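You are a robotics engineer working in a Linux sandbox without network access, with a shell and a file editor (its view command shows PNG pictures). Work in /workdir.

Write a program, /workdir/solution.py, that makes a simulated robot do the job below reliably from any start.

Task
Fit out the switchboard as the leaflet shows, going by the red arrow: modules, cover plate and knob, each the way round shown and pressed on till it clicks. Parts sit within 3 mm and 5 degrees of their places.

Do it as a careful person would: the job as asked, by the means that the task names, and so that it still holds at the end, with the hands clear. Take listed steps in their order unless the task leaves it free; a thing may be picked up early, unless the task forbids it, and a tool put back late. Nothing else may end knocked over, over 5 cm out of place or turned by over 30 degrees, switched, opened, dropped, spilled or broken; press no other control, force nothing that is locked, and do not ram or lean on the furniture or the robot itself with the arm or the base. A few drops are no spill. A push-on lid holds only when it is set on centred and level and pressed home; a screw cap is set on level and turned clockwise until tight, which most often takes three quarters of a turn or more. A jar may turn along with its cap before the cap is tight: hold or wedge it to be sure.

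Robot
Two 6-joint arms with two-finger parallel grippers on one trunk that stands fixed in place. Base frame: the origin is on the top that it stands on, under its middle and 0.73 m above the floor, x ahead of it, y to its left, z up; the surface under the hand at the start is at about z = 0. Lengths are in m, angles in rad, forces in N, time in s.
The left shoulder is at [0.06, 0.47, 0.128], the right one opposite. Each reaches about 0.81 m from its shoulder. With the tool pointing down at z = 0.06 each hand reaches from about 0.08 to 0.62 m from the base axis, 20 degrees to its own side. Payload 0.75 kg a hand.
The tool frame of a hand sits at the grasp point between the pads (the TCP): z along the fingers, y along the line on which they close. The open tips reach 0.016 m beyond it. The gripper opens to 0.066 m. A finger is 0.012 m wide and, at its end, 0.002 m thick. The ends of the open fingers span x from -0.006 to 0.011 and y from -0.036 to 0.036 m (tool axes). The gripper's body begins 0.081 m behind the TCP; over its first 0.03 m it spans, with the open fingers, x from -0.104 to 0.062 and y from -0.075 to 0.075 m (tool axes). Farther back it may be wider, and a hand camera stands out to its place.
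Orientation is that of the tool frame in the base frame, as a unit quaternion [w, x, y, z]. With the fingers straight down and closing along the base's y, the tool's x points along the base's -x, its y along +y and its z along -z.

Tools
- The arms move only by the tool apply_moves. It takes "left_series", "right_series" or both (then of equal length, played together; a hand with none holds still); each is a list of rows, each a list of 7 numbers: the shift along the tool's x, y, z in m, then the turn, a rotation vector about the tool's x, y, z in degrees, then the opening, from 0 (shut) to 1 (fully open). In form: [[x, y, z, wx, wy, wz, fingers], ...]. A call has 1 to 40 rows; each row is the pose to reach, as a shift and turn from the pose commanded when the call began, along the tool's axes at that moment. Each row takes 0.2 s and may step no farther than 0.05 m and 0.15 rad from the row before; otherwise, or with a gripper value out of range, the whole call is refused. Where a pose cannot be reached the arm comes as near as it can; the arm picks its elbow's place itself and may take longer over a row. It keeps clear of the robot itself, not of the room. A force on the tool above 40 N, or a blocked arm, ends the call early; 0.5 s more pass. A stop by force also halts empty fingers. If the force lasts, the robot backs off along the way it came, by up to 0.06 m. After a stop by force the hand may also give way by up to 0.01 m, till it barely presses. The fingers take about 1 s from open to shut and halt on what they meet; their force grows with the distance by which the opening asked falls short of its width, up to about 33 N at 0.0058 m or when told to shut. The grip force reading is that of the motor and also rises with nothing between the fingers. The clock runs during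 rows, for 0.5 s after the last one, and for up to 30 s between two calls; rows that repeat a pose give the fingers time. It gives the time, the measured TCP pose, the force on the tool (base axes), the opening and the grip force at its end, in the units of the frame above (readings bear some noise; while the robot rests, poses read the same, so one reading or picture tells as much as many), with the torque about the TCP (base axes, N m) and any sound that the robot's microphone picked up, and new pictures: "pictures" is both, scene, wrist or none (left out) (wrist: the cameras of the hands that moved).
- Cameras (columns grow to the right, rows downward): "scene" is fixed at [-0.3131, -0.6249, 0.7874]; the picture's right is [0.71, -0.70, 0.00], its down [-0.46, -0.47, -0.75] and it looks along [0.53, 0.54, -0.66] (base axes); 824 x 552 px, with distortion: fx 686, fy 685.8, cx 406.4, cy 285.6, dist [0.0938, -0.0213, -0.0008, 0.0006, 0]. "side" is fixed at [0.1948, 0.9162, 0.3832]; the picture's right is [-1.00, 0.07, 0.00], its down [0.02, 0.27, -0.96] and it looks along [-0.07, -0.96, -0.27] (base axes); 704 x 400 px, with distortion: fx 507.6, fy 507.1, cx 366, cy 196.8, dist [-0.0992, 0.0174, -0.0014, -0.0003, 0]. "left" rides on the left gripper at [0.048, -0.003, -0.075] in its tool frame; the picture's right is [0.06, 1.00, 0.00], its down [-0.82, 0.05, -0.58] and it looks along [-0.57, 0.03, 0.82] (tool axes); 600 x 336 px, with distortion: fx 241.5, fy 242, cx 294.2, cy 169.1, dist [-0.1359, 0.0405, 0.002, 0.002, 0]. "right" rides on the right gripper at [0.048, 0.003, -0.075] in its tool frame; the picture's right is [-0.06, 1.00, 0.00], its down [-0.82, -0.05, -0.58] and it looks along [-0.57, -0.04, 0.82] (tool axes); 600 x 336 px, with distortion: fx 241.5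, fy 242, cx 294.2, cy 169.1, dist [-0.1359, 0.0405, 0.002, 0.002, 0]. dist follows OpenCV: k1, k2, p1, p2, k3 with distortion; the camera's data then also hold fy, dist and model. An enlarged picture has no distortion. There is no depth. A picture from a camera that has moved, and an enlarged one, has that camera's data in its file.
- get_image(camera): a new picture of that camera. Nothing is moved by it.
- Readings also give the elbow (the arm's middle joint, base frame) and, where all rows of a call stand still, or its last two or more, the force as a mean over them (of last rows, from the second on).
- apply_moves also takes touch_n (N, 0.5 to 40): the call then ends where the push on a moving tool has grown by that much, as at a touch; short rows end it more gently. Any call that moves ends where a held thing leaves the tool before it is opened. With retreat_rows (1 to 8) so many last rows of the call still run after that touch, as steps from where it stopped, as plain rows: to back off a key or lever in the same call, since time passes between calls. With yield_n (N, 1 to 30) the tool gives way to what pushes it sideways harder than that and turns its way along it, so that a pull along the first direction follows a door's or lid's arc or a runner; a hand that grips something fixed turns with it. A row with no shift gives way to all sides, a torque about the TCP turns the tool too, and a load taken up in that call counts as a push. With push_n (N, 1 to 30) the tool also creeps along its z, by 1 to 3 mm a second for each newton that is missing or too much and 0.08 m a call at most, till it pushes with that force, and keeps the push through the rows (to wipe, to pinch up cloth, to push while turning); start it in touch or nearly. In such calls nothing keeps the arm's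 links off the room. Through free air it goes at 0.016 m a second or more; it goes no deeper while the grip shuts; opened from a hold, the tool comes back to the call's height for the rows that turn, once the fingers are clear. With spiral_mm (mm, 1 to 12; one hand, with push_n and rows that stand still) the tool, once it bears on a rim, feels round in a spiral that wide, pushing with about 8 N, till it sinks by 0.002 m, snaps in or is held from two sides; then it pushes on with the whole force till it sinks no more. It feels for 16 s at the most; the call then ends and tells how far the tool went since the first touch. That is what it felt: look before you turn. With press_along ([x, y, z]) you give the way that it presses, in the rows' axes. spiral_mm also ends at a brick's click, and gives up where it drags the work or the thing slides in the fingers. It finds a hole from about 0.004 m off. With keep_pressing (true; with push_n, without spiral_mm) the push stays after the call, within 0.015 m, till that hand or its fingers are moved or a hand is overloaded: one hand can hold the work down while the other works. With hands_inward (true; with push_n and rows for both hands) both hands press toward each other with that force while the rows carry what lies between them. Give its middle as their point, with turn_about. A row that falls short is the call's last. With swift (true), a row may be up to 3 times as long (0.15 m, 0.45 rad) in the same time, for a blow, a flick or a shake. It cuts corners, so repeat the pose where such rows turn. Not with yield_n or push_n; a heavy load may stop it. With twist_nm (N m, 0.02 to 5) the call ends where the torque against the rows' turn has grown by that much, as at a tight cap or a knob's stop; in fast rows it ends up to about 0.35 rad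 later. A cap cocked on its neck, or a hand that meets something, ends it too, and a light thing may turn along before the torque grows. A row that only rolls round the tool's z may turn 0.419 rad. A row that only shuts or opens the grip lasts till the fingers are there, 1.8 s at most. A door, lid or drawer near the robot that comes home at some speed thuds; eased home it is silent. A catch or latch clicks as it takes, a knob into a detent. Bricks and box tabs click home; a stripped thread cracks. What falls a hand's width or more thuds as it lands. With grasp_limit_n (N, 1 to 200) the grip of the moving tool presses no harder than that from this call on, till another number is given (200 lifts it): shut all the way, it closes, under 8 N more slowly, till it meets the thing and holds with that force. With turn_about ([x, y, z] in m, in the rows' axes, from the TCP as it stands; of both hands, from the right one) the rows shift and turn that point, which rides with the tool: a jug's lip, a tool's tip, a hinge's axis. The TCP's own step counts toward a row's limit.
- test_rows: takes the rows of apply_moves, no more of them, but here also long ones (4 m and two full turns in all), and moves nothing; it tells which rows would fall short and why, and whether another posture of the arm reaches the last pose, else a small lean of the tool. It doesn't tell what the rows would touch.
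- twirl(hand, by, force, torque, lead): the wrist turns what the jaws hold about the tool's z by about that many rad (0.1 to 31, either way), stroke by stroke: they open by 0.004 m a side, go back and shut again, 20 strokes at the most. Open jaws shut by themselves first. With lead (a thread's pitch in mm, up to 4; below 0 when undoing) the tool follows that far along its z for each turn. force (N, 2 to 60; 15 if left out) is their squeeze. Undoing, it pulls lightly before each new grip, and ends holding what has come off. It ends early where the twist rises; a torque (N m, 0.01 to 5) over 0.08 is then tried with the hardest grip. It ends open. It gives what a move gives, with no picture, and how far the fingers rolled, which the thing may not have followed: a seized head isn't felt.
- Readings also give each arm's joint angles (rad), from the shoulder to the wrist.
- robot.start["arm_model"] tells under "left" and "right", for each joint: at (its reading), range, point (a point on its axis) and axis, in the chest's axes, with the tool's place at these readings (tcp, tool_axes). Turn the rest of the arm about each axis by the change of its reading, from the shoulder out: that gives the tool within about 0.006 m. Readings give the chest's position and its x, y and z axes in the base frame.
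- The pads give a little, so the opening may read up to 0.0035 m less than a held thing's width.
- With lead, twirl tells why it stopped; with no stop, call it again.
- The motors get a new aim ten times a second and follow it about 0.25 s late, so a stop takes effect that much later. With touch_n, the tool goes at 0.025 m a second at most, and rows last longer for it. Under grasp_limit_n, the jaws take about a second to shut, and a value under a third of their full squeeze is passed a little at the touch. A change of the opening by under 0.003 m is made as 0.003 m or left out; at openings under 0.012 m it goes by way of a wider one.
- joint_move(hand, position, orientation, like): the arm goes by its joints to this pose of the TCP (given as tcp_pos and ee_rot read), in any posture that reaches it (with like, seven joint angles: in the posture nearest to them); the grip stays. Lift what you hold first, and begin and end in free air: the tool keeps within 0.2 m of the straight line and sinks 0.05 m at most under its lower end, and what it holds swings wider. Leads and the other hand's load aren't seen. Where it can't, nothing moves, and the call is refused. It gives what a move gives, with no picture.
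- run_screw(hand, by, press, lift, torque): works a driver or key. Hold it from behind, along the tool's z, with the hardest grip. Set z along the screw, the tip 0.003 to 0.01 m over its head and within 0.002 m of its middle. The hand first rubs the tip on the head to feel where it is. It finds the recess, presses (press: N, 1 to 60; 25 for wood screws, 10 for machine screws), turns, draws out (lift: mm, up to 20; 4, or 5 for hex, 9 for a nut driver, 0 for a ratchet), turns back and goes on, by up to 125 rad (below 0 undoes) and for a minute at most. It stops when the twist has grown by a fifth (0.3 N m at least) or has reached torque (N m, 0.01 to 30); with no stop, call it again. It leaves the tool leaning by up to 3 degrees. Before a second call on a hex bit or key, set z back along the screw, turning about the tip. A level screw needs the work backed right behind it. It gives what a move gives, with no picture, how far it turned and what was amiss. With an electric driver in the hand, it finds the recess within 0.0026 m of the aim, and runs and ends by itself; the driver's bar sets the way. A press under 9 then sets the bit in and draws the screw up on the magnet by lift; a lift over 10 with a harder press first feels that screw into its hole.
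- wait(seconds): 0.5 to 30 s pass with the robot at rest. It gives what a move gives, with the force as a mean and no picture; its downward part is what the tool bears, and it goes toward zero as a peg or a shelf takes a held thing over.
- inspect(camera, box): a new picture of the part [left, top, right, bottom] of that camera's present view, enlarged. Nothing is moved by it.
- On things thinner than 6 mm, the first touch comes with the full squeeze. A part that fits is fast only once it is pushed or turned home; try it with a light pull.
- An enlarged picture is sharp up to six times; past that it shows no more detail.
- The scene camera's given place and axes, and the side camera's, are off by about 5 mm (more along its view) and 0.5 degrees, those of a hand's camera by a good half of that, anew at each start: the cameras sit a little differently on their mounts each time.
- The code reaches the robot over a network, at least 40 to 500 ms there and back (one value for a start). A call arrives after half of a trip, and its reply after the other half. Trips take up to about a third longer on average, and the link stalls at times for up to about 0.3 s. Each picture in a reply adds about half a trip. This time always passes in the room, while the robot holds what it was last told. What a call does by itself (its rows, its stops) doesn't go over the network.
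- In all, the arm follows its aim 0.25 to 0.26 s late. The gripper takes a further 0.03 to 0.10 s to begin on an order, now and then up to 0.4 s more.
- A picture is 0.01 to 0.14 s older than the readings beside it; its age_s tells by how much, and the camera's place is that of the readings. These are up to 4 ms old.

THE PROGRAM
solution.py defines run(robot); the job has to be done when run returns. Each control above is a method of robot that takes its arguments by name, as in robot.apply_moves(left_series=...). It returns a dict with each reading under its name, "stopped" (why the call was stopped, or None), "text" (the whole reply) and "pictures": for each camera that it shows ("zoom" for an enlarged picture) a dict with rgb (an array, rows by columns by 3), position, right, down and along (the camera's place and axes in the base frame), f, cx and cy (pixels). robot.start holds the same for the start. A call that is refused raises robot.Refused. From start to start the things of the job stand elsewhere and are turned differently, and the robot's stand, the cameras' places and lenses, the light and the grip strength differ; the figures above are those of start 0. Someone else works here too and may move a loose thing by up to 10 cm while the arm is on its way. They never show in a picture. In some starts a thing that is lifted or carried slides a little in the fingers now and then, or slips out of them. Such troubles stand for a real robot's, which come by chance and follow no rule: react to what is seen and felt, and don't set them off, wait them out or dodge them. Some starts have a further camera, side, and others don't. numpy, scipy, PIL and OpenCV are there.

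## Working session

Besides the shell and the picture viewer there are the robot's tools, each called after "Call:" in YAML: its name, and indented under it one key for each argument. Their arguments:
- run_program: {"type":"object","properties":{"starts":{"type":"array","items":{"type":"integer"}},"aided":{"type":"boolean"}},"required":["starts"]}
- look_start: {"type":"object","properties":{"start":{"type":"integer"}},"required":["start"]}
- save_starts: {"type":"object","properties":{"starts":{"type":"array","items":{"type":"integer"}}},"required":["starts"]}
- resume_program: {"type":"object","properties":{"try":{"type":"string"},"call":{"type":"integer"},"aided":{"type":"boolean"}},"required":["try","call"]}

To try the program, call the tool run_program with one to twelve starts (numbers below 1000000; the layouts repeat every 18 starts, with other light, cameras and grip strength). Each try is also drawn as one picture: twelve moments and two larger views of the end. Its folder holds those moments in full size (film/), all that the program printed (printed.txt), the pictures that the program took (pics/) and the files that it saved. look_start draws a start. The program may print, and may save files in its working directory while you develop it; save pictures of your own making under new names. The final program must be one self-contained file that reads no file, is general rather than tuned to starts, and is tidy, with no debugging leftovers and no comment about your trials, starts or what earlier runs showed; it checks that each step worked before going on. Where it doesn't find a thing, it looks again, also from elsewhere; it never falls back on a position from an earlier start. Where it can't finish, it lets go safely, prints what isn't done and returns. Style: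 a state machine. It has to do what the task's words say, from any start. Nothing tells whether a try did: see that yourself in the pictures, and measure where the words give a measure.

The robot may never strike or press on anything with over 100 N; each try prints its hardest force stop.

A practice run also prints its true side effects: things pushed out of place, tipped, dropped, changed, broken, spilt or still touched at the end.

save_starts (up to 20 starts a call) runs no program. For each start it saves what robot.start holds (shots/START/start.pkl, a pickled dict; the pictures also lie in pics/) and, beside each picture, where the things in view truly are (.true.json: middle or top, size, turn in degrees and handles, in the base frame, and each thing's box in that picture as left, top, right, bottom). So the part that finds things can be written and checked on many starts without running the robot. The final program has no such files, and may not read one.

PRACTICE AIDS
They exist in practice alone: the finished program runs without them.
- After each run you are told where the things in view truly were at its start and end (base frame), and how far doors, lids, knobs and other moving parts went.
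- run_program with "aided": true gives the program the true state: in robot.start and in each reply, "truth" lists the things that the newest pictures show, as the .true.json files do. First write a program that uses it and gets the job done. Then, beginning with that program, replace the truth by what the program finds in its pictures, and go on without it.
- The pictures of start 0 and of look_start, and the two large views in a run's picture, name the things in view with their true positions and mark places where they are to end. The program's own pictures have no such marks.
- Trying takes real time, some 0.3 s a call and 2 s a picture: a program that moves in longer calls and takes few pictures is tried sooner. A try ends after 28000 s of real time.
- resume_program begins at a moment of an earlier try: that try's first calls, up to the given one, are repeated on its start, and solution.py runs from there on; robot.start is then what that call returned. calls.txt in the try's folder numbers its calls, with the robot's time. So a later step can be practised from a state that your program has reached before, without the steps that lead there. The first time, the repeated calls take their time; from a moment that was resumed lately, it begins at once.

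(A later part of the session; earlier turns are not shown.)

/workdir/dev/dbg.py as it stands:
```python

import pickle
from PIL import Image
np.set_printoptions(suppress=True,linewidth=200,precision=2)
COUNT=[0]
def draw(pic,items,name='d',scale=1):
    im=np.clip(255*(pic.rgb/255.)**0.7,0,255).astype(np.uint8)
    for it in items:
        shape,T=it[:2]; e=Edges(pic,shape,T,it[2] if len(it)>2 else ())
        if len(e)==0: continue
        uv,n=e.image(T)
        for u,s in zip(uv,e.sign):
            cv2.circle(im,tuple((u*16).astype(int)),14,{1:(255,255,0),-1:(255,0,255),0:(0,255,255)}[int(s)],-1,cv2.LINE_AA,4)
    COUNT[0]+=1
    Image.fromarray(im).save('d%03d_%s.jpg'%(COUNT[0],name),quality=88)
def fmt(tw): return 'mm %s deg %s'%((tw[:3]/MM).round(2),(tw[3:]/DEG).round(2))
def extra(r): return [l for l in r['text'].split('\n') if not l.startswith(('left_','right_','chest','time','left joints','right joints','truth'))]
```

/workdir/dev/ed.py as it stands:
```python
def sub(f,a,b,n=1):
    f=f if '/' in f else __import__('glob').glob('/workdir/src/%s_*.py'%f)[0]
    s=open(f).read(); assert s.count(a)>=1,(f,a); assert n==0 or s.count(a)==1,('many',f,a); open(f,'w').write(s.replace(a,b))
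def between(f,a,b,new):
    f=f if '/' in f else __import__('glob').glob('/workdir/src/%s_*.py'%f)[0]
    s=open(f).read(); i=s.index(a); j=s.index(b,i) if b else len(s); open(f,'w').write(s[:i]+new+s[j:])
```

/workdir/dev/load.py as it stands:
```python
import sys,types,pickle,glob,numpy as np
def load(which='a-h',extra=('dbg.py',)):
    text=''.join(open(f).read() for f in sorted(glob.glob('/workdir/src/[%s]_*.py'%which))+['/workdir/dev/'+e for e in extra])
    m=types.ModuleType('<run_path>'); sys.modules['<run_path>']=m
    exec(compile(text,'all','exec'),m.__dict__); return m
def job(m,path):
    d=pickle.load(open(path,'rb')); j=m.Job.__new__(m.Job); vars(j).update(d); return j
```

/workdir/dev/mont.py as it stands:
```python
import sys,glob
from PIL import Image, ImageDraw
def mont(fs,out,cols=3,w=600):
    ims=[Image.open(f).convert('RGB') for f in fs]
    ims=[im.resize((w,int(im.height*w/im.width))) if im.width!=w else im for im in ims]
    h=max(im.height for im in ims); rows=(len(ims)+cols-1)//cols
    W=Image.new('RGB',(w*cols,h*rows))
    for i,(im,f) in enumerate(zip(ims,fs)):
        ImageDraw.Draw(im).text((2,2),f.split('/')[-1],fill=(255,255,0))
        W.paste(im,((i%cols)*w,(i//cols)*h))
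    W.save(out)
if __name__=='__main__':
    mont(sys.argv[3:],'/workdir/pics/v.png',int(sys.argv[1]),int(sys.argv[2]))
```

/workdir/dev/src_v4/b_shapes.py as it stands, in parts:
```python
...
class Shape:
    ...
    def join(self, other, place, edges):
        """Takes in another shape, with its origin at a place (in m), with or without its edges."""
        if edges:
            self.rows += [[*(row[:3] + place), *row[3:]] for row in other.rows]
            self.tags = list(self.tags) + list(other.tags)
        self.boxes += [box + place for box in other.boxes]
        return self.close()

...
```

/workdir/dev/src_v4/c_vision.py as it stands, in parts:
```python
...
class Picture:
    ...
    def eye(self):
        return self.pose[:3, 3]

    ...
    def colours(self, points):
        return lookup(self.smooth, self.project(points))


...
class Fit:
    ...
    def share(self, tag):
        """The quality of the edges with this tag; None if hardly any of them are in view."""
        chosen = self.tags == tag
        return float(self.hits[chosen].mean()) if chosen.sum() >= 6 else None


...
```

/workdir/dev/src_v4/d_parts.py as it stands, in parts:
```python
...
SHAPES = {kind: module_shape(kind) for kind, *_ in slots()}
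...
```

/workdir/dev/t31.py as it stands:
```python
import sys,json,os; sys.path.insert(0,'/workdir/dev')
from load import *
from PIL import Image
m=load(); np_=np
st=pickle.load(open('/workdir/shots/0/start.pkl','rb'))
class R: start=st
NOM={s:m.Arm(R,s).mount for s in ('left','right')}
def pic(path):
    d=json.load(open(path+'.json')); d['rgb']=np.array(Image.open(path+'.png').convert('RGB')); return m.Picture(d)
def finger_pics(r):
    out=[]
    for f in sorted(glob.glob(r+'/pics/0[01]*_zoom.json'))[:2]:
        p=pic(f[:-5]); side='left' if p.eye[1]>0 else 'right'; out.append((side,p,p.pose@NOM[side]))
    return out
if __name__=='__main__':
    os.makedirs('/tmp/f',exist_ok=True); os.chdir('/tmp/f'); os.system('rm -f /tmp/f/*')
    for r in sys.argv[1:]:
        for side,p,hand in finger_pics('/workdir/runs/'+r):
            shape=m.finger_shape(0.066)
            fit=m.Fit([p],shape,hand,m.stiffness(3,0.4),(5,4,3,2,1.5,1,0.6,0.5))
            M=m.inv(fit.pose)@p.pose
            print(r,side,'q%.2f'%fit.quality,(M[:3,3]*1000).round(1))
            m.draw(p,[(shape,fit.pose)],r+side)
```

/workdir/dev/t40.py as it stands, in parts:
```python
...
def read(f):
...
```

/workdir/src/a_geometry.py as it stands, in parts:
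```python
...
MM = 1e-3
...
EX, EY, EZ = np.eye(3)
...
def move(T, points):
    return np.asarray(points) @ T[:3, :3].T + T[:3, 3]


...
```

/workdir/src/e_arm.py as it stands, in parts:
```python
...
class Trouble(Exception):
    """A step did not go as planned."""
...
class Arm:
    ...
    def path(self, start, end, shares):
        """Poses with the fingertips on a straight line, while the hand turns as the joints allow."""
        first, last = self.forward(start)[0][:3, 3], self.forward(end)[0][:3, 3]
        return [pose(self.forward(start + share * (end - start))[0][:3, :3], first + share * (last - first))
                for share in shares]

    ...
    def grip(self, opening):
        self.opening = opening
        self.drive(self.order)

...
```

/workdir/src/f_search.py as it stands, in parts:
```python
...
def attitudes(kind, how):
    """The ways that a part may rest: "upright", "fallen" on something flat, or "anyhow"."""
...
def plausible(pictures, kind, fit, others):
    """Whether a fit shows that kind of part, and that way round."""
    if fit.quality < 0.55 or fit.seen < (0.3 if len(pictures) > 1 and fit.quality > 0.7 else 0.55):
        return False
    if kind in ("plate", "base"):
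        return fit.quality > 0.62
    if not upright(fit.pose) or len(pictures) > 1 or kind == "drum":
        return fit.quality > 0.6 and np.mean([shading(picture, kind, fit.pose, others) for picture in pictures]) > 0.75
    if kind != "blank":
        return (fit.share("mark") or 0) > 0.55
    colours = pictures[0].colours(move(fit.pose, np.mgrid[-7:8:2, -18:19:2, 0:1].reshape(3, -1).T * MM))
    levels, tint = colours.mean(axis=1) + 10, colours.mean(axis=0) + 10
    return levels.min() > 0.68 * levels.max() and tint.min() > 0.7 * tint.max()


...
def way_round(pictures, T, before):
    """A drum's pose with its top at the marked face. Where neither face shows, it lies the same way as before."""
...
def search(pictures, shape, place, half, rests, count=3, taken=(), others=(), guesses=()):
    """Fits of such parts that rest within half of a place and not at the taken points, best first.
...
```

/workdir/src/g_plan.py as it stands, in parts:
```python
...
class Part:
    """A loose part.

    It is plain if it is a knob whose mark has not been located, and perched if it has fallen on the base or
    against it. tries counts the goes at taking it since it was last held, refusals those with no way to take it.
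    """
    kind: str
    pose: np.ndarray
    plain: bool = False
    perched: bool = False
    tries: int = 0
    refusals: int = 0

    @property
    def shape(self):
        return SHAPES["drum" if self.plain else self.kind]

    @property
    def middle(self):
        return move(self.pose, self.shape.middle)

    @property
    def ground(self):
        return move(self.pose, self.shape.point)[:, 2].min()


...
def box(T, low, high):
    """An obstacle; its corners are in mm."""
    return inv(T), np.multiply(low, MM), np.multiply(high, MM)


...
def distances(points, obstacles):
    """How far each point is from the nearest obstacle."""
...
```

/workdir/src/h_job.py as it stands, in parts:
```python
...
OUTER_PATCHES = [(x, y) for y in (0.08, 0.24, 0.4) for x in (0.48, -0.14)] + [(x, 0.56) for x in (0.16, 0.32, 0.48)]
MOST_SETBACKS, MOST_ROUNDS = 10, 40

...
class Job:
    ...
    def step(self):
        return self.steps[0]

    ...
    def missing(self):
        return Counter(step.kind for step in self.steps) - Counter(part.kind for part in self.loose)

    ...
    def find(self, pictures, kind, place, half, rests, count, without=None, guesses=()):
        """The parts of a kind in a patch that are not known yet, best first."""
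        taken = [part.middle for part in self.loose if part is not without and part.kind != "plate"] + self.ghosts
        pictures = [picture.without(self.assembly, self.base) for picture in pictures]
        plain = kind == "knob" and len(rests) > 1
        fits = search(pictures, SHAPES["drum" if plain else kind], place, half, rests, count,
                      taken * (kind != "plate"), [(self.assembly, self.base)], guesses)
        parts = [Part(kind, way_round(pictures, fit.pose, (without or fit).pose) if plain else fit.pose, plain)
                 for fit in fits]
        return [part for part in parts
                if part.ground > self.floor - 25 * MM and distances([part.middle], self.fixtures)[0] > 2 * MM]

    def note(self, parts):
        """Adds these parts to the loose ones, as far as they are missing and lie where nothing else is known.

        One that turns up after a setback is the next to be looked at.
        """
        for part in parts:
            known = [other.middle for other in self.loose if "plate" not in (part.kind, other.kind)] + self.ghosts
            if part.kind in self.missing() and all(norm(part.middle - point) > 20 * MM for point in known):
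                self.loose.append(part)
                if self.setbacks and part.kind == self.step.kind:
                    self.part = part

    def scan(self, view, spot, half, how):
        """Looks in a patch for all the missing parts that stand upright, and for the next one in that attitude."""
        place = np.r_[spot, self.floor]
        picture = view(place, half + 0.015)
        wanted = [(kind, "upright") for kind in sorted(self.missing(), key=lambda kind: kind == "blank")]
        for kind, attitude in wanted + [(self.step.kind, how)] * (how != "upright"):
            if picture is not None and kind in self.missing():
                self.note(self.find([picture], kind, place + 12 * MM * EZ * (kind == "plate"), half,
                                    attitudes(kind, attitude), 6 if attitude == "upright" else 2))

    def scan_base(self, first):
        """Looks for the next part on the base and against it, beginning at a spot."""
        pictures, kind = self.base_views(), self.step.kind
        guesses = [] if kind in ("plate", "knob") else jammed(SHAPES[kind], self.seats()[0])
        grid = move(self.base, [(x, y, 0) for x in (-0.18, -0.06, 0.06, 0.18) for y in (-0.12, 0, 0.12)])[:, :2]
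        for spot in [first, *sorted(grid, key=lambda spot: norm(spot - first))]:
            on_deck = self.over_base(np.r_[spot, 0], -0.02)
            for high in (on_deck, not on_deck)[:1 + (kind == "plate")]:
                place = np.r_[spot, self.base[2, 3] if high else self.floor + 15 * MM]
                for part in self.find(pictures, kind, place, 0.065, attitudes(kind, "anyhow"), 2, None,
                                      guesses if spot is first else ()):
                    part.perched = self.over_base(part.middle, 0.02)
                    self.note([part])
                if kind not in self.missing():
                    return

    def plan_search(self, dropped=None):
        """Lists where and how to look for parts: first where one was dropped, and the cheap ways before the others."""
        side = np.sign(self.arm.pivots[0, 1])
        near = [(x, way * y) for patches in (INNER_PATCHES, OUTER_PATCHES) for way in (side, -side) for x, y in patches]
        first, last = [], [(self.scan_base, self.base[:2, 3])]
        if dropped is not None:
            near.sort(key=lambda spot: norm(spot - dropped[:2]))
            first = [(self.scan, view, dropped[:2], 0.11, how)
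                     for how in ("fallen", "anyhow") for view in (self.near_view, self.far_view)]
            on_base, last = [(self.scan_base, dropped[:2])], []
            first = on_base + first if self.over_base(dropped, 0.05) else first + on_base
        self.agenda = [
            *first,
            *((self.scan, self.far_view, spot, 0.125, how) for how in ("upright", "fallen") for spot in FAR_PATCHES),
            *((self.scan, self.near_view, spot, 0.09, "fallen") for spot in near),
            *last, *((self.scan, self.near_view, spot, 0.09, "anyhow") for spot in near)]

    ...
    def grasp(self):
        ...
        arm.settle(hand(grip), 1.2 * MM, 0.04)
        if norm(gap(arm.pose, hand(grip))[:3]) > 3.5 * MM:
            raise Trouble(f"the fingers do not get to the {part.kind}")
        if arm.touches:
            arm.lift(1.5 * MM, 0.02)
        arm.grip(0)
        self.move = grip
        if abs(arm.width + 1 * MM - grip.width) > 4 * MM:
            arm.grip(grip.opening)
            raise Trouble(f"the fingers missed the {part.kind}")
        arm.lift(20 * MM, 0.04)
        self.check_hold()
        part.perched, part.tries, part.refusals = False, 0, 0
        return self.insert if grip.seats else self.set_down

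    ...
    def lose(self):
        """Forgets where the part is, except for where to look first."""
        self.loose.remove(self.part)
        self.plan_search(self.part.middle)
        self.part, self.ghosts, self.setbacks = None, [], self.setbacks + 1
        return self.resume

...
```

```bash
cd /workdir/dev; cat > t46.py <<'E'
from t31 import *
import re
def tint(p,T,kind):
    if kind=='blank': g=np.mgrid[-7:8:2,-18:19:2,0:1].reshape(3,-1).T*1e-3
    else: g=np.mgrid[-60:61:10,-8:9:4,0:1].reshape(3,-1).T*1e-3
    c=p.colours(m.move(T,g)).mean(axis=0)+10
    return '%s %.2f %.2f (%d)'%(kind[0],c[2]/c[0],c.min()/c.max(),c.mean())
for r in sorted(glob.glob('/workdir/runs/03[0-3]_*')+glob.glob('/workdir/runs/02[6-9]_*')):
    out=[]
    tr=open(r+'/trace.txt').read()
    zs=sorted(glob.glob(r+'/pics/*_zoom.json'),key=lambda f:int(os.path.basename(f).split('_')[0]))
    calls=[int(l.split()[0]) for l in open(r+'/calls.txt') if 'inspect' in l]
    if len(calls)!=len(zs): continue
    for kind in ('blank','plate'):
        mm=re.search(r'search \d+ %s \[(.*?)\] p1 n1 \d+s (\S+) \[(.*?)\] y(\S+).*\ngrasp %s call (\d+)'%(kind,kind),tr)
        if not mm: continue
        c=int(mm.group(5)); i=max(k for k,x in enumerate(calls) if x<=c)
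        p=pic(zs[i][:-5]); place=np.array([float(x) for x in mm.group(1).split()])*1e-3
        m.plausible=lambda *a: True
        f=m.search([p],m.SHAPES[kind],place,0.04,m.attitudes(kind,'upright'),4)
        if f: out.append('%s q%.2f %s'%('L' if p.eye[1]>0 else 'R',f[0].quality,tint(p,f[0].pose,kind)))
    print(r[-12:],' | '.join(out))
E
timeout 550 python3 t46.py
```

```text
s/026_start1 R q0.65 b 0.75 0.75 (136)
/026_start10 L q0.77 b 0.98 0.98 (118) | R q0.91 p 0.74 0.74 (145)
/026_start14 L q0.81 b 1.05 0.96 (142) | R q0.87 p 0.73 0.73 (162)
s/026_start4 L q0.83 b 0.98 0.98 (121) | R q0.94 p 0.72 0.72 (134)
s/026_start7 L q0.64 b 1.02 0.98 (155) | R q0.87 p 0.82 0.82 (143)
s/026_start9 L q0.63 b 1.12 0.89 (164) | R q0.93 p 0.78 0.78 (149)
s/027_start1 R q0.93 p 0.77 0.77 (142)
/027_start11 L q0.86 b 1.08 0.92 (165) | R q0.49 p 0.84 0.84 (117)
/027_start13 L q0.86 b 1.15 0.87 (152) | R q0.92 p 0.81 0.81 (137)
/027_start15 
/027_start17 L q0.64 b 0.96 0.96 (137) | R q0.72 p 0.80 0.80 (122)
s/027_start8 L q0.84 b 0.94 0.94 (123) | R q0.92 p 0.73 0.73 (140)
/028_start11 L q0.85 b 1.08 0.92 (151) | R q0.94 p 0.84 0.84 (109)
/028_start20 L q0.79 b 0.97 0.97 (138) | R q0.93 p 0.75 0.75 (138)
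/028_start33 
/028_start53 L q0.85 b 1.07 0.93 (170) | R q0.89 p 0.90 0.87 (162)
/028_start66 L q0.98 b 1.12 0.89 (124) | R q0.94 p 0.76 0.76 (134)
/028_start88 L q0.84 b 1.03 0.97 (140) | R q0.84 p 0.81 0.81 (148)
/029_start19 L q0.83 b 0.97 0.97 (177) | R q0.88 p 0.77 0.77 (174)
/029_start33 L q0.76 b 0.97 0.97 (159) | R q0.93 p 0.74 0.74 (179)
/029_start40 L q0.84 b 1.02 0.98 (156) | R q0.92 p 0.73 0.73 (133)
/029_start61 L q0.62 b 1.08 0.93 (133) | R q0.91 p 0.74 0.74 (145)
/029_start82 L q0.78 b 1.00 0.99 (138) | R q0.94 p 0.74 0.74 (141)
/029_start99 L q0.63 b 1.02 0.98 (141) | R q0.53 p 0.74 0.74 (142)Traceback (most recent call last):
  File "/workdir/dev/t46.py", line 10, in <module>
    tr=open(r+'/trace.txt').read()
       ~~~~^^^^^^^^^^^^^^^^
FileNotFoundError: [Errno 2] No such file or directory: '/workdir/runs/030_start99/trace.txt'
```

```bash
cd /workdir; sed -n 214,218p runs/034_start188/trace.txt; sed -n 271,275p runs/034_start188/trace.txt; python3 - <<'E'
import json,pickle,numpy as np
for s in range(18):
    st=pickle.load(open('shots/%d/start.pkl'%s,'rb'))
    print(s,np.round(st['pictures']['scene']['position'],2),np.round(st['pictures']['scene']['along'],2),st['left_elbow'],st['left_tcp_pos'],'side' in st['pictures'] and np.round(st['pictures']['side']['position'],2))
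print(json.load(open('runs/034_start188/pics/000_scene.json'))['position'])
E
python3 dev/mont.py 2 800 runs/034_start188/pics/000_scene.png runs/034_start188/pics/000_side.png
```

```text
   settle [0.9 0.1 0.3] [0.0 -1.0 5.0]
   grip 0.0 0.0
   grip 59.0 59.4
TROUBLE the fingers missed the blank ['grasp:1756']
   truth [229.0 305.0 19.0] y-90 t0
   settle [2.0 0.9 2.3] [-5.0 -4.0 20.0]
   grip 0.0 0.0
   grip 59.0 58.6
TROUBLE the fingers missed the blank ['grasp:1756']
   truth [229.0 305.0 19.0] y-90 t0
0 [-0.31 -0.62  0.79] [ 0.53  0.54 -0.66] [0.081, 0.467, 0.433] [0.3737, 0.4235, 0.2576] [0.19 0.92 0.38]
1 [-0.07  0.59  0.93] [ 0.3  -0.51 -0.81] [0.038, 0.4709, 0.4332] [0.3339, 0.4526, 0.2573] [-0.5  -0.68  0.49]
2 [-0.28 -0.57  0.84] [ 0.4   0.59 -0.7 ] [0.0642, 0.4671, 0.4342] [0.283, 0.3086, 0.3591] [0.35 1.12 0.54]
3 [-0.25 -0.72  1.24] [ 0.37  0.51 -0.78] [0.035, 0.47, 0.4329] [0.3315, 0.4698, 0.2591] [0.29 0.95 0.39]
4 [-0.4  -0.58  0.74] [ 0.5   0.59 -0.63] [0.03, 0.482, 0.432] [0.3065, 0.3743, 0.257] [0.04 0.85 0.44]
5 [-0.36  0.44  0.76] [ 0.6  -0.45 -0.66] [0.063, 0.468, 0.4338] [0.2897, 0.3013, 0.3297] [0.25 0.81 0.39]
6 [-0.12 -0.55  0.93] [ 0.38  0.48 -0.79] [0.0479, 0.478, 0.4339] [0.2698, 0.32, 0.3532] [0.37 0.76 0.5 ]
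7 [-0.48 -0.73  1.12] [ 0.53  0.49 -0.69] [0.0379, 0.47, 0.4329] [0.3338, 0.4715, 0.266] [-0.5   0.63  0.58]
8 [-0.44  0.65  0.68] [ 0.69 -0.49 -0.53] [0.0529, 0.4691, 0.434] [0.3378, 0.4959, 0.3155] [-0.44 -0.73  0.5 ]
9 [-0.3  -0.62  0.81] [ 0.52  0.54 -0.66] [0.0971, 0.4681, 0.4319] [0.3902, 0.4548, 0.2805] [0.33 0.92 0.44]
10 [-0.33 -0.72  0.66] [ 0.56  0.63 -0.53] [0.0898, 0.465, 0.432] [0.3835, 0.4195, 0.2294] [0.28 1.19 0.65]
11 [-0.22 -0.61  0.87] [ 0.45  0.54 -0.71] [0.0321, 0.471, 0.4329] [0.3148, 0.4647, 0.3245] [0.   1.27 0.54]
12 [-0.12  0.46  0.94] [ 0.3  -0.49 -0.82] [0.0602, 0.47, 0.4341] [0.2859, 0.3053, 0.3356] [-0.57  0.56  0.43]
13 [-0.13 -0.76  0.75] [ 0.38  0.7  -0.6 ] [0.088, 0.463, 0.4331] [0.3658, 0.3902, 0.3096] [0.22 0.86 0.46]
14 [-0.45 -0.59  0.83] [ 0.47  0.58 -0.66] [0.0281, 0.473, 0.432] [0.3237, 0.4476, 0.2556] [0.45 1.2  0.67]
15 [-0.25 -0.5   0.95] [ 0.37  0.51 -0.78] [0.046, 0.469, 0.4338] [0.3343, 0.4814, 0.3059] [-0.45 -0.77  0.34]
16 [-0.4   0.52  0.8 ] [ 0.57 -0.51 -0.64] [0.06, 0.47, 0.4341] [0.3377, 0.3695, 0.263] [-0.56 -0.75  0.38]
17 [-0.25  0.47  0.89] [ 0.49 -0.44 -0.75] [-0.0099, 0.4951, 0.4248] [0.2593, 0.3976, 0.3079] [-0.38 -0.73  0.58]
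[-0.138, 0.5445, 0.86]
```

View /workdir/pics/v.png

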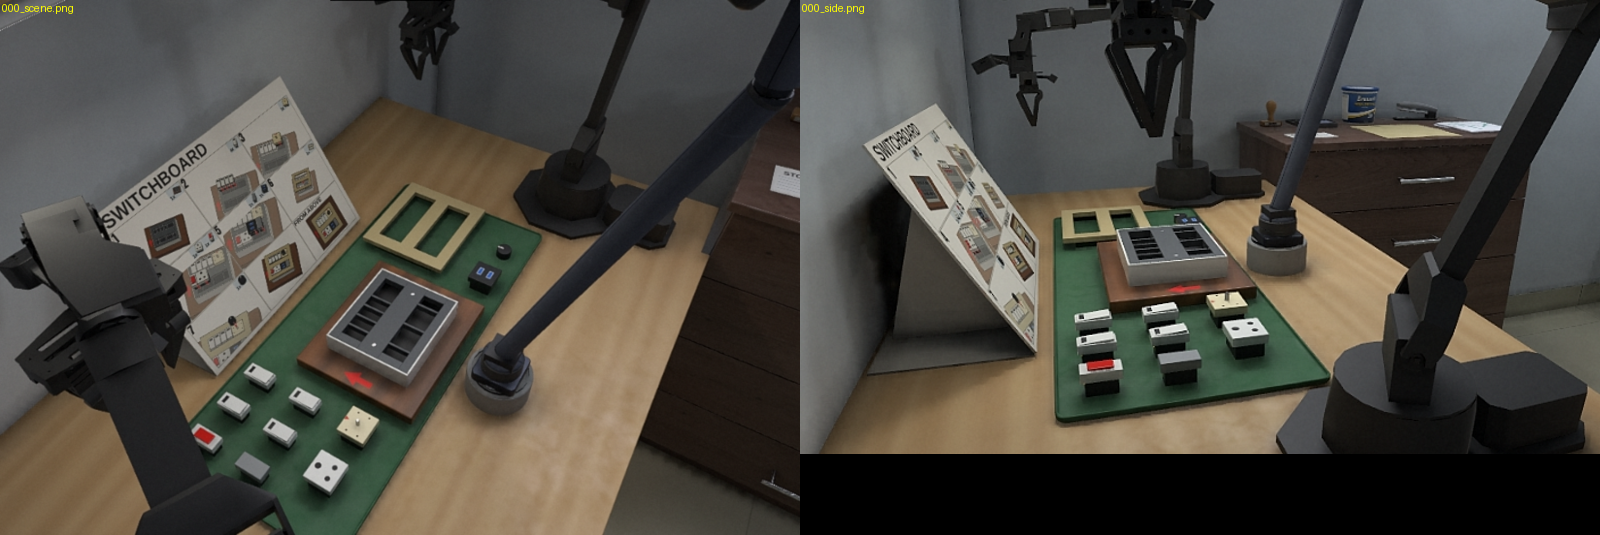

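```bash
cd /workdir; grep -B3 -A1 "fingers missed" runs/0[23]*/trace.txt | grep -v start188 | cut -c1-150 | head -60
```

```text
runs/024_start0/trace.txt-   settle [0.5 0.5 -0.7] [-3.0 1.0 1.0]
runs/024_start0/trace.txt-   grip 0.0 42.9
runs/024_start0/trace.txt-   grip 49.9 49.9
runs/024_start0/trace.txt:TROUBLE the fingers missed the switch ['grasp:1600']
runs/024_start0/trace.txt-   truth [359.0 439.0 11.0] y28 t83 [221.0 16.0 59.0] y-89 t0 [221.0 62.0 59.0] y-90 t0 [221.0 39.0 59.0] y-89 t0
--
runs/033_start149/trace.txt-   settle [-0.7 -0.2 -0.3] [1.0 -3.0 -1.0]
runs/033_start149/trace.txt-   grip 0.0 0.0
runs/033_start149/trace.txt-   grip 49.9 49.7
runs/033_start149/trace.txt:TROUBLE the fingers missed the switch ['grasp:1738']
runs/033_start149/trace.txt-   truth [222.0 38.0 59.0] y-90 t0 [223.0 18.0 88.0] y74 t107 [221.0 60.0 59.0] y-90 t0 [221.0 2.0 70.0] y-90 t74
--
--
--
```

```bash
cd /workdir/dev; python3 t43.py | cut -c1-200
```

```text
('approach', 'blank', 'tilt') 3 [0.77 0.77 0.79 0.85 0.87] [(0.77, '027_start17'), (0.85, '026_start9'), (0.87, '027_start11')]
('approach', 'blank', 'up') 51 [0.56 0.66 0.79 0.84 0.92] [(0.56, '024_start0'), (0.66, '024_start5'), (0.72, '026_start10')]
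('approach', 'charger', 'up') 46 [0.77 0.77 0.84 0.92 0.96] [(0.77, '034_start188'), (0.77, '034_start206'), (0.82, '033_start158')]
('approach', 'drum', 'tilt') 4 [0.95 0.95 0.95 0.96 0.98] [(0.95, '027_start13'), (0.95, '029_start99'), (0.97, '029_start33')]
('approach', 'indicator', 'tilt') 4 [0.68 0.69 0.73 0.88 0.93] [(0.68, '034_start191'), (0.84, '027_start17'), (0.92, '027_start17')]
('approach', 'indicator', 'up') 45 [0.83 0.84 0.87 0.9  0.93] [(0.83, '027_start17'), (0.84, '023_start2'), (0.85, '024_start2')]
('approach', 'knob', 'tilt') 6 [0.81 0.82 0.86 0.96 1.  ] [(0.81, '026_start4'), (0.92, '026_start14'), (0.95, '026_start14')]
('approach', 'knob', 'up') 46 [0.74 0.84 0.87 0.93 0.98] [(0.74, '026_start10'), (0.85, '026_start4'), (0.85, '029_start40')]
('approach', 'plate', 'tilt') 3 [0.83 0.83 0.84 0.89 0.91] [(0.83, '027_start11'), (0.89, '026_start7'), (0.92, '029_start19')]
('approach', 'plate', 'up') 44 [0.74 0.75 0.88 0.97 0.98] [(0.74, '027_start17'), (0.75, '032_start123'), (0.83, '032_start115')]
('approach', 'regulator', 'tilt') 1 [0.91 0.91 0.91 0.91 0.91] [(0.91, '029_start40')]
('approach', 'regulator', 'up') 55 [0.76 0.8  0.85 0.92 0.97] [(0.76, '032_start120'), (0.8, '024_start12'), (0.8, '028_start66')]
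('approach', 'socket', 'tilt') 1 [0.98 0.98 0.98 0.98 0.98] [(0.98, '023_start2')]
('approach', 'socket', 'up') 48 [0.82 0.83 0.86 0.92 0.94] [(0.82, '027_start1'), (0.83, '024_start2'), (0.84, '026_start1')]
('approach', 'switch', 'tilt') 49 [0.64 0.64 0.73 0.87 0.91] [(0.64, '026_start1'), (0.64, '029_start40'), (0.69, '033_start149')]
('approach', 'switch', 'up') 195 [0.55 0.69 0.83 0.9  0.94] [(0.55, '029_start40'), (0.67, '032_start105'), (0.68, '029_start33')]
('grasp', 'blank', 'tilt') 6 [0.83 0.83 0.84 0.87 0.96] [(0.83, '026_start9'), (0.86, '026_start9'), (0.86, '027_start17')]
('grasp', 'blank', 'up') 102 [0.61 0.62 0.69 0.8  0.87] [(0.61, '026_start14'), (0.62, '024_start5'), (0.62, '033_start158')]
('grasp', 'charger', 'up') 92 [0.72 0.79 0.88 0.92 0.97] [(0.72, '026_start7'), (0.73, '026_start7'), (0.8, '034_start206')]
('grasp', 'drum', 'tilt') 9 [0.84 0.85 0.9  0.96 0.98] [(0.84, '027_start13'), (0.91, '027_start13'), (0.94, '029_start99')]
('grasp', 'indicator', 'tilt') 8 [0.6  0.63 0.74 0.82 0.9 ] [(0.6, '034_start191'), (0.8, '027_start17'), (0.81, '027_start17')]
('grasp', 'indicator', 'up') 90 [0.86 0.86 0.88 0.91 0.93] [(0.86, '024_start2'), (0.86, '026_start1'), (0.86, '027_start1')]
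('grasp', 'knob', 'tilt') 12 [0.72 0.74 0.82 0.89 0.95] [(0.72, '026_start4'), (0.82, '026_start14'), (0.86, '026_start14')]
('grasp', 'knob', 'up') 92 [0.73 0.83 0.91 0.95 0.99] [(0.73, '026_start10'), (0.79, '026_start10'), (0.84, '029_start40')]
('grasp', 'regulator', 'tilt') 2 [0.56 0.56 0.56 0.56 0.57] [(0.56, '029_start40'), (0.57, '029_start40')]
('grasp', 'regulator', 'up') 110 [0.63 0.79 0.82 0.9  0.93] [(0.63, '029_start40'), (0.68, '029_start40'), (0.79, '026_start14')]
('grasp', 'socket', 'tilt') 2 [0.9  0.9  0.9  0.92 0.93] [(0.9, '023_start2'), (0.93, '023_start2')]
('grasp', 'socket', 'up') 96 [0.83 0.85 0.86 0.9  0.93] [(0.83, '027_start1'), (0.84, '026_start1'), (0.85, '023_start2')]
('grasp', 'switch', 'tilt') 102 [0.54 0.58 0.67 0.83 0.88] [(0.54, '029_start40'), (0.57, '024_start0'), (0.58, '026_start1')]
('grasp', 'switch', 'up') 390 [0.53 0.64 0.8  0.88 0.92] [(0.53, '026_start1'), (0.57, '033_start136'), (0.62, '026_start10')]
('survey', 'base', 'up') 55 [0.62 0.81 0.86 0.92 0.95] [(0.62, '027_start13'), (0.81, '026_start10'), (0.83, '027_start8')]
('survey', 'blank', 'up') 51 [0.64 0.74 0.8  0.86 0.94] [(0.64, '027_start15'), (0.74, '023_start5'), (0.75, '024_start5')]
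('survey', 'charger', 'up') 47 [0.62 0.73 0.83 0.9  0.94] [(0.62, '024_start16'), (0.74, '032_start128'), (0.8, '024_start9')]
('survey', 'indicator', 'up') 66 [0.55 0.56 0.58 0.91 0.96] [(0.55, '033_start171'), (0.56, '033_start139'), (0.57, '027_start8')]
('survey', 'knob', 'up') 48 [0.65 0.65 0.78 0.94 0.98] [(0.65, '032_start110'), (0.65, '032_start120'), (0.67, '029_start82')]
('survey', 'plate', 'up') 60 [0.62 0.63 0.63 0.9  0.96] [(0.62, '027_start17'), (0.63, '023_start5'), (0.63, '024_start5')]
('survey', 'regulator', 'up') 54 [0.75 0.86 0.88 0.93 0.95] [(0.75, '034_start193'), (0.86, '033_start160'), (0.87, '024_start12')]
('survey', 'socket', 'up') 51 [0.62 0.75 0.9  0.94 0.98] [(0.62, '026_start4'), (0.75, '026_start1'), (0.77, '027_start1')]
('survey', 'switch', 'up') 294 [0.56 0.62 0.82 0.93 0.95] [(0.56, '024_start12'), (0.57, '023_start2'), (0.58, '024_start2')]
```

```bash
cd /workdir/dev; cp -r ../src src_v5; cat > e1.py <<'E'
from ed import *
sub('f','''        return (fit.share("mark") or 0) > 0.55
''','''        return (fit.share("mark") or 0) > (0.35 if kind == "knob" else 0.55)
''')
sub('f','''    return levels.min() > 0.68 * levels.max() and tint.min() > 0.7 * tint.max()
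''','''    return levels.min() > 0.68 * levels.max() and tint.min() > 0.7 * tint.max() and tint[2] > 0.82 * tint[0]
''')
sub('g','''    It is plain if it is a knob whose mark has not been located, and perched if it has fallen on the base or
    against it. tries counts the goes at taking it since it was last held, refusals those with no way to take it.
    """
    kind: str
    pose: np.ndarray
    plain: bool = False
''','''    It is plain if it is a knob whose mark has not been located, faint if its edges fitted poorly, and perched if
    it has fallen on the base or against it. tries counts the goes at taking it since it was last held, refusals
    those with no way to take it.
    """
    kind: str
    pose: np.ndarray
    plain: bool = False
    faint: bool = False
''')
between('h','''        parts = [Part(kind, way_round(''','''    def note(''','''        parts = [Part(kind, way_round(pictures, fit.pose, (without or fit).pose) if plain else fit.pose, plain,
                      fit.quality < FAINT) for fit in fits]
        solids = self.fixtures + [box(part.pose, low / MM - 25 * EZ, high / MM) for part in self.loose
                                  if part.kind == "plate" != kind for low, high in part.shape.boxes]
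        return [part for part in parts
                if part.ground > self.floor - 25 * MM and distances([part.middle], solids)[0] > 2 * MM]

''')
between('h','''    def scan(self, view''','''    def scan_base(''','''    def scan(self, view, spot, half, how):
        """Looks in a patch for all the missing parts that plainly stand there, and for the next one in any case."""
        place = np.r_[spot, self.floor]
        look = functools.cache(lambda margin: view(place, half + margin))
        wanted = [(kind, "upright") for kind in sorted(self.missing(), key=lambda kind: kind == "blank")]
        for kind, attitude in wanted + [(self.step.kind, how)] * (how != "upright"):
            picture = look(0.1 if kind == "plate" else 0.015) if kind in self.missing() else None
            if picture is not None:
                parts = self.find([picture], kind, place + 12 * MM * EZ * (kind == "plate"), half,
                                  attitudes(kind, attitude), 6 if attitude == "upright" else 2)
                self.note([part for part in parts if attitude != "upright" or not part.faint])

''')
sub('h','''        side = np.sign(self.arm.pivots[0, 1])
        near = [''','''        side = np.sign(self.scene.eye[1])
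        near = [''')
sub('h','''            arm.grip(grip.opening)
            raise Trouble(f"the fingers missed''','''            if arm.width < 3 * MM and fit.quality < FAINT and not part.perched:
                self.ghosts.append(part.middle)
            arm.grip(grip.opening)
            raise Trouble(f"the fingers missed''')
sub('h','''        self.part, self.ghosts, self.setbacks = None, [], self.setbacks + 1
''','''        self.part, self.setbacks = None, self.setbacks + 1
''')
sub('h','''MOST_SETBACKS, MOST_ROUNDS''','''FAINT = 0.72
MOST_SETBACKS, MOST_ROUNDS''')
E
python3 e1.py; python3 --version; grep -n "Part(" ../src/*.py
```

```text
Python 3.13.15
../src/g_plan.py:192:            if clear > 0.9 and (not later or self.leads_on(Part(part.kind, settled), later)):
../src/h_job.py:226:        parts = [Part(kind, way_round(pictures, fit.pose, (without or fit).pose) if plain else fit.pose, plain,
../src/h_job.py:323:        shape, picture = SHAPES[step.kind], self.arm.look(frame_of(Part(step.kind, seat), 10))
../src/h_job.py:461:        grip = self.planner(arm).plan(Part(part.kind, trued(), part.plain), allowed)
```

```bash
cd /workdir; cat dev/build.py; python3 dev/build.py a-h dbg.py trace.py; python3 -c "compile(open('solution.py').read(),'s','exec')"
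```

```text
import sys,glob,os
files=sorted(glob.glob('/workdir/src/[%s]_*.py'%sys.argv[1]))+['/workdir/dev/'+f for f in sys.argv[2:] if f.endswith('.py')]
text=''.join(open(f).read() for f in files)
if 'trace.py' in sys.argv: text+='\nRESUME=None;ONLY=None;DROPS={};DROP_AT=(1,12);FALLEN_FIRST=False;LIMIT=2400\n'+''.join(a+'\n' for a in sys.argv[2:] if '=' in a)
open('/workdir/solution.py','w').write(text)
compile(text,'s','exec')
```

Call:
run_program:
  starts: [188,210,211,212,213,214]
  aided: true

```text
start 188: the program ran to its end; ended at 1040 s after 784 calls; force stops 0; side effects: none; picture: runs/035_start188/film.png
truly, at the start (base frame, m): switchboard base middle [0.184, 0.005, 0.032], turned -90.0 degrees; white switch module middle [0.314, 0.185, 0.021], turned -90.0 degrees; white switch module middle [0.314, 0.245, 0.021], turned -90.0 degrees; white switch module middle [0.229, 0.185, 0.021], turned -90.0 degrees; white switch module middle [0.229, 0.245, 0.021], turned -90.0 degrees; red indicator module middle [0.314, 0.305, 0.021], turned -90.0 degrees; grey blank module middle [0.229, 0.305, 0.019], turned -90.0 degrees; white socket module middle [0.139, 0.26, 0.019], turned -90.0 degrees; black charger module middle [0.109, -0.18, 0.019], turned -90.0 degrees; cream regulator module middle [0.139, 0.18, 0.025], turned -90.0 degrees; gold cover plate middle [0.264, -0.245, 0.021], turned -90.0 degrees; black regulator knob middle [0.109, -0.265, 0.012], turned -90.0 degrees
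truly, at the end (base frame, m): switchboard base middle [0.184, 0.005, 0.032], turned -90.0 degrees; white switch module middle [0.221, 0.039, 0.059], turned -90.0 degrees; white switch module middle [0.221, -0.006, 0.059], turned -90.0 degrees; white switch module middle [0.221, 0.062, 0.059], turned -91.0 degrees; white switch module middle [0.221, 0.016, 0.059], turned -89.0 degrees; red indicator module middle [0.147, 0.062, 0.059], turned -89.0 degrees; grey blank module middle [0.147, -0.051, 0.057], turned -90.0 degrees; white socket module middle [0.147, 0.028, 0.057], turned -90.0 degrees; black charger module middle [0.147, -0.017, 0.057], turned -90.0 degrees; cream regulator module middle [0.221, -0.04, 0.063], turned -91.0 degrees; gold cover plate middle [0.184, 0.005, 0.065], turned -90.0 degrees; black regulator knob middle [0.221, -0.04, 0.08], turned -90.0 degrees
real 981 s left 0 {'heard': 11, 'snap': 11} []

start 210: the program ran to its end; ended at 1022 s after 843 calls; force stops 0; side effects: none; picture: runs/035_start210/film.png
truly, at the start (base frame, m): switchboard base middle [0.184, 0.005, 0.032], turned -90.0 degrees; white switch module middle [0.314, 0.185, 0.021], turned -90.0 degrees; white switch module middle [0.314, 0.245, 0.021], turned -90.0 degrees; white switch module middle [0.229, 0.185, 0.021], turned -90.0 degrees; white switch module middle [0.229, 0.245, 0.021], turned -90.0 degrees; red indicator module middle [0.314, 0.305, 0.021], turned -90.0 degrees; grey blank module middle [0.229, 0.305, 0.019], turned -90.0 degrees; white socket module middle [0.139, 0.26, 0.019], turned -90.0 degrees; black charger module middle [0.109, -0.18, 0.019], turned -90.0 degrees; cream regulator module middle [0.03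, 0.092, 0.021], turned 179.0 degrees; gold cover plate middle [0.264, -0.245, 0.021], turned -90.0 degrees; black regulator knob middle [0.11, -0.326, 0.012], turned 75.0 degrees
truly, at the end (base frame, m): switchboard base middle [0.184, 0.005, 0.032], turned -90.0 degrees; white switch module middle [0.221, 0.039, 0.059], turned -90.0 degrees; white switch module middle [0.221, -0.006, 0.059], turned -90.0 degrees; white switch module middle [0.221, 0.061, 0.059], turned -89.0 degrees; white switch module middle [0.221, 0.016, 0.059], turned -89.0 degrees; red indicator module middle [0.147, 0.061, 0.059], turned -90.0 degrees; grey blank module middle [0.147, -0.052, 0.057], turned -89.0 degrees; white socket module middle [0.147, 0.028, 0.057], turned -90.0 degrees; black charger module middle [0.147, -0.018, 0.057], turned -91.0 degrees; cream regulator module middle [0.221, -0.04, 0.063], turned -90.0 degrees; gold cover plate middle [0.184, 0.005, 0.065], turned -90.0 degrees; black regulator knob middle [0.221, -0.04, 0.08], turned -92.0 degrees
real 982 s left 0 {'heard': 11, 'snap': 11} []

start 211: the program ran to its end; ended at 1187 s after 774 calls; force stops 0; side effects: none; picture: runs/035_start211/film.png
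truly, at the start (base frame, m): switchboard base middle [0.184, 0.005, 0.032], turned -90.0 degrees; white switch module middle [0.314, 0.185, 0.021], turned -90.0 degrees; white switch module middle [0.314, 0.245, 0.021], turned -90.0 degrees; white switch module middle [0.229, 0.185, 0.021], turned -90.0 degrees; white switch module middle [0.229, 0.245, 0.021], turned -90.0 degrees; red indicator module middle [0.314, 0.305, 0.021], turned -90.0 degrees; grey blank module middle [0.229, 0.305, 0.019], turned -90.0 degrees; white socket module middle [0.139, 0.26, 0.019], turned -90.0 degrees; black charger module middle [0.109, -0.18, 0.019], turned -90.0 degrees; cream regulator module middle [0.139, 0.18, 0.025], turned -90.0 degrees; gold cover plate middle [0.264, -0.245, 0.021], turned -90.0 degrees; black regulator knob middle [0.109, -0.265, 0.012], turned -90.0 degrees
truly, at the end (base frame, m): switchboard base middle [0.184, 0.005, 0.032], turned -90.0 degrees; white switch module middle [0.221, 0.039, 0.059], turned -90.0 degrees; white switch module middle [0.221, -0.006, 0.059], turned -91.0 degrees; white switch module middle [0.221, 0.061, 0.059], turned -90.0 degrees; white switch module middle [0.221, 0.016, 0.059], turned -91.0 degrees; red indicator module middle [0.147, 0.061, 0.059], turned -89.0 degrees; grey blank module middle [0.147, -0.052, 0.057], turned -89.0 degrees; white socket module middle [0.147, 0.028, 0.057], turned -90.0 degrees; black charger module middle [0.147, -0.018, 0.057], turned -91.0 degrees; cream regulator module middle [0.221, -0.04, 0.063], turned -90.0 degrees; gold cover plate middle [0.184, 0.005, 0.065], turned -90.0 degrees; black regulator knob middle [0.221, -0.04, 0.08], turned -90.0 degrees
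real 1030 s left 0 {'heard': 11, 'snap': 11} []

start 212: the program ran to its end; ended at 1036 s after 805 calls; force stops 0; side effects: none; picture: runs/035_start212/film.png
truly, at the start (base frame, m): switchboard base middle [0.184, 0.005, 0.032], turned -90.0 degrees; white switch module middle [0.314, 0.185, 0.021], turned -90.0 degrees; white switch module middle [0.314, 0.245, 0.021], turned -90.0 degrees; white switch module middle [0.229, 0.185, 0.021], turned -90.0 degrees; white switch module middle [0.229, 0.245, 0.021], turned -90.0 degrees; red indicator module middle [0.314, 0.305, 0.021], turned -90.0 degrees; grey blank module middle [0.229, 0.305, 0.019], turned -90.0 degrees; white socket module middle [0.139, 0.26, 0.019], turned -90.0 degrees; black charger module middle [0.109, -0.18, 0.019], turned -90.0 degrees; cream regulator module middle [0.004, 0.181, 0.021], turned -148.0 degrees; gold cover plate middle [0.264, -0.245, 0.021], turned -90.0 degrees; black regulator knob middle [0.015, -0.313, 0.008], turned 146.0 degrees; switchboard leaflet middle [0.48, 0.0, 0.133], turned -91.0 degrees
truly, at the end (base frame, m): switchboard base middle [0.184, 0.005, 0.032], turned -90.0 degrees; white switch module middle [0.221, 0.039, 0.059], turned -91.0 degrees; white switch module middle [0.221, -0.007, 0.059], turned -90.0 degrees; white switch module middle [0.221, 0.061, 0.059], turned -91.0 degrees; white switch module middle [0.221, 0.016, 0.059], turned -90.0 degrees; red indicator module middle [0.147, 0.061, 0.059], turned -91.0 degrees; grey blank module middle [0.147, -0.052, 0.057], turned -90.0 degrees; white socket module middle [0.147, 0.027, 0.057], turned -90.0 degrees; black charger module middle [0.147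, -0.018, 0.057], turned -90.0 degrees; cream regulator module middle [0.221, -0.041, 0.063], turned -90.0 degrees; gold cover plate middle [0.184, 0.005, 0.065], turned -90.0 degrees; black regulator knob middle [0.221, -0.041, 0.08], turned -90.0 degrees
real 984 s left 0 {'heard': 11, 'snap': 11} []

start 213: the program ran to its end; ended at 1272 s after 937 calls; force stops 0; side effects: none; picture: runs/035_start213/film.png
truly, at the start (base frame, m): switchboard base middle [0.184, 0.005, 0.032], turned -90.0 degrees; white switch module middle [0.334, 0.084, 0.015], turned 144.0 degrees; white switch module middle [0.314, 0.245, 0.021], turned -90.0 degrees; white switch module middle [0.229, 0.185, 0.021], turned -90.0 degrees; white switch module middle [0.229, 0.245, 0.021], turned -90.0 degrees; red indicator module middle [0.314, 0.305, 0.021], turned -90.0 degrees; grey blank module middle [0.229, 0.305, 0.019], turned -90.0 degrees; white socket module middle [0.139, 0.26, 0.019], turned -90.0 degrees; black charger module middle [0.109, -0.18, 0.019], turned -90.0 degrees; cream regulator module middle [0.139, 0.18, 0.025], turned -90.0 degrees; gold cover plate middle [0.264, -0.245, 0.021], turned -90.0 degrees; black regulator knob middle [0.048, -0.328, 0.008], turned 65.0 degrees; switchboard leaflet middle [0.487, 0.027, 0.133], turned -90.0 degrees; green parts tray middle [0.214, 0.0, 0.008], turned -90.0 degrees
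truly, at the end (base frame, m): switchboard base middle [0.184, 0.005, 0.032], turned -90.0 degrees; white switch module middle [0.221, -0.006, 0.059], turned -90.0 degrees; white switch module middle [0.221, 0.016, 0.059], turned -91.0 degrees; white switch module middle [0.221, 0.061, 0.059], turned -90.0 degrees; white switch module middle [0.221, 0.039, 0.059], turned -91.0 degrees; red indicator module middle [0.147, 0.061, 0.059], turned -91.0 degrees; grey blank module middle [0.147, -0.052, 0.057], turned -90.0 degrees; white socket module middle [0.147, 0.028, 0.057], turned -91.0 degrees; black charger module middle [0.147, -0.018, 0.057], turned -90.0 degrees; cream regulator module middle [0.221, -0.04, 0.063], turned -91.0 degrees; gold cover plate middle [0.184, 0.005, 0.065], turned -90.0 degrees; black regulator knob middle [0.221, -0.04, 0.08], turned -91.0 degrees
real 1155 s left 0 {'heard': 11, 'snap': 11} ['plate:slip']

start 214: the program ran to its end; ended at 1001 s after 761 calls; force stops 0; side effects: none; picture: runs/035_start214/film.png
truly, at the start (base frame, m): switchboard base middle [0.184, 0.005, 0.032], turned -90.0 degrees; white switch module middle [0.314, 0.185, 0.021], turned -90.0 degrees; white switch module middle [0.314, 0.245, 0.021], turned -90.0 degrees; white switch module middle [0.229, 0.185, 0.021], turned -90.0 degrees; white switch module middle [0.229, 0.245, 0.021], turned -90.0 degrees; red indicator module middle [0.314, 0.305, 0.021], turned -90.0 degrees; grey blank module middle [0.229, 0.305, 0.019], turned -90.0 degrees; white socket module middle [0.139, 0.26, 0.019], turned -90.0 degrees; black charger module middle [0.109, -0.18, 0.019], turned -90.0 degrees; cream regulator module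 middle [0.025, 0.107, 0.021], turned -13.0 degrees; gold cover plate middle [0.264, -0.245, 0.021], turned -90.0 degrees; black regulator knob middle [-0.033, -0.263, 0.008], turned 18.0 degrees
truly, at the end (base frame, m): switchboard base middle [0.184, 0.005, 0.032], turned -90.0 degrees; white switch module middle [0.221, 0.039, 0.059], turned -90.0 degrees; white switch module middle [0.221, -0.006, 0.059], turned -90.0 degrees; white switch module middle [0.221, 0.061, 0.059], turned -90.0 degrees; white switch module middle [0.221, 0.016, 0.059], turned -90.0 degrees; red indicator module middle [0.147, 0.061, 0.059], turned -91.0 degrees; grey blank module middle [0.147, -0.052, 0.057], turned -89.0 degrees; white socket module middle [0.147, 0.027, 0.057], turned -90.0 degrees; black charger module middle [0.147, -0.018, 0.057], turned -90.0 degrees; cream regulator module middle [0.221, -0.04, 0.063], turned -91.0 degrees; gold cover plate middle [0.184, 0.005, 0.065], turned -90.0 degrees; black regulator knob middle [0.221, -0.04, 0.08], turned -90.0 degrees
real 904 s left 0 {'heard': 11, 'snap': 11} []
```

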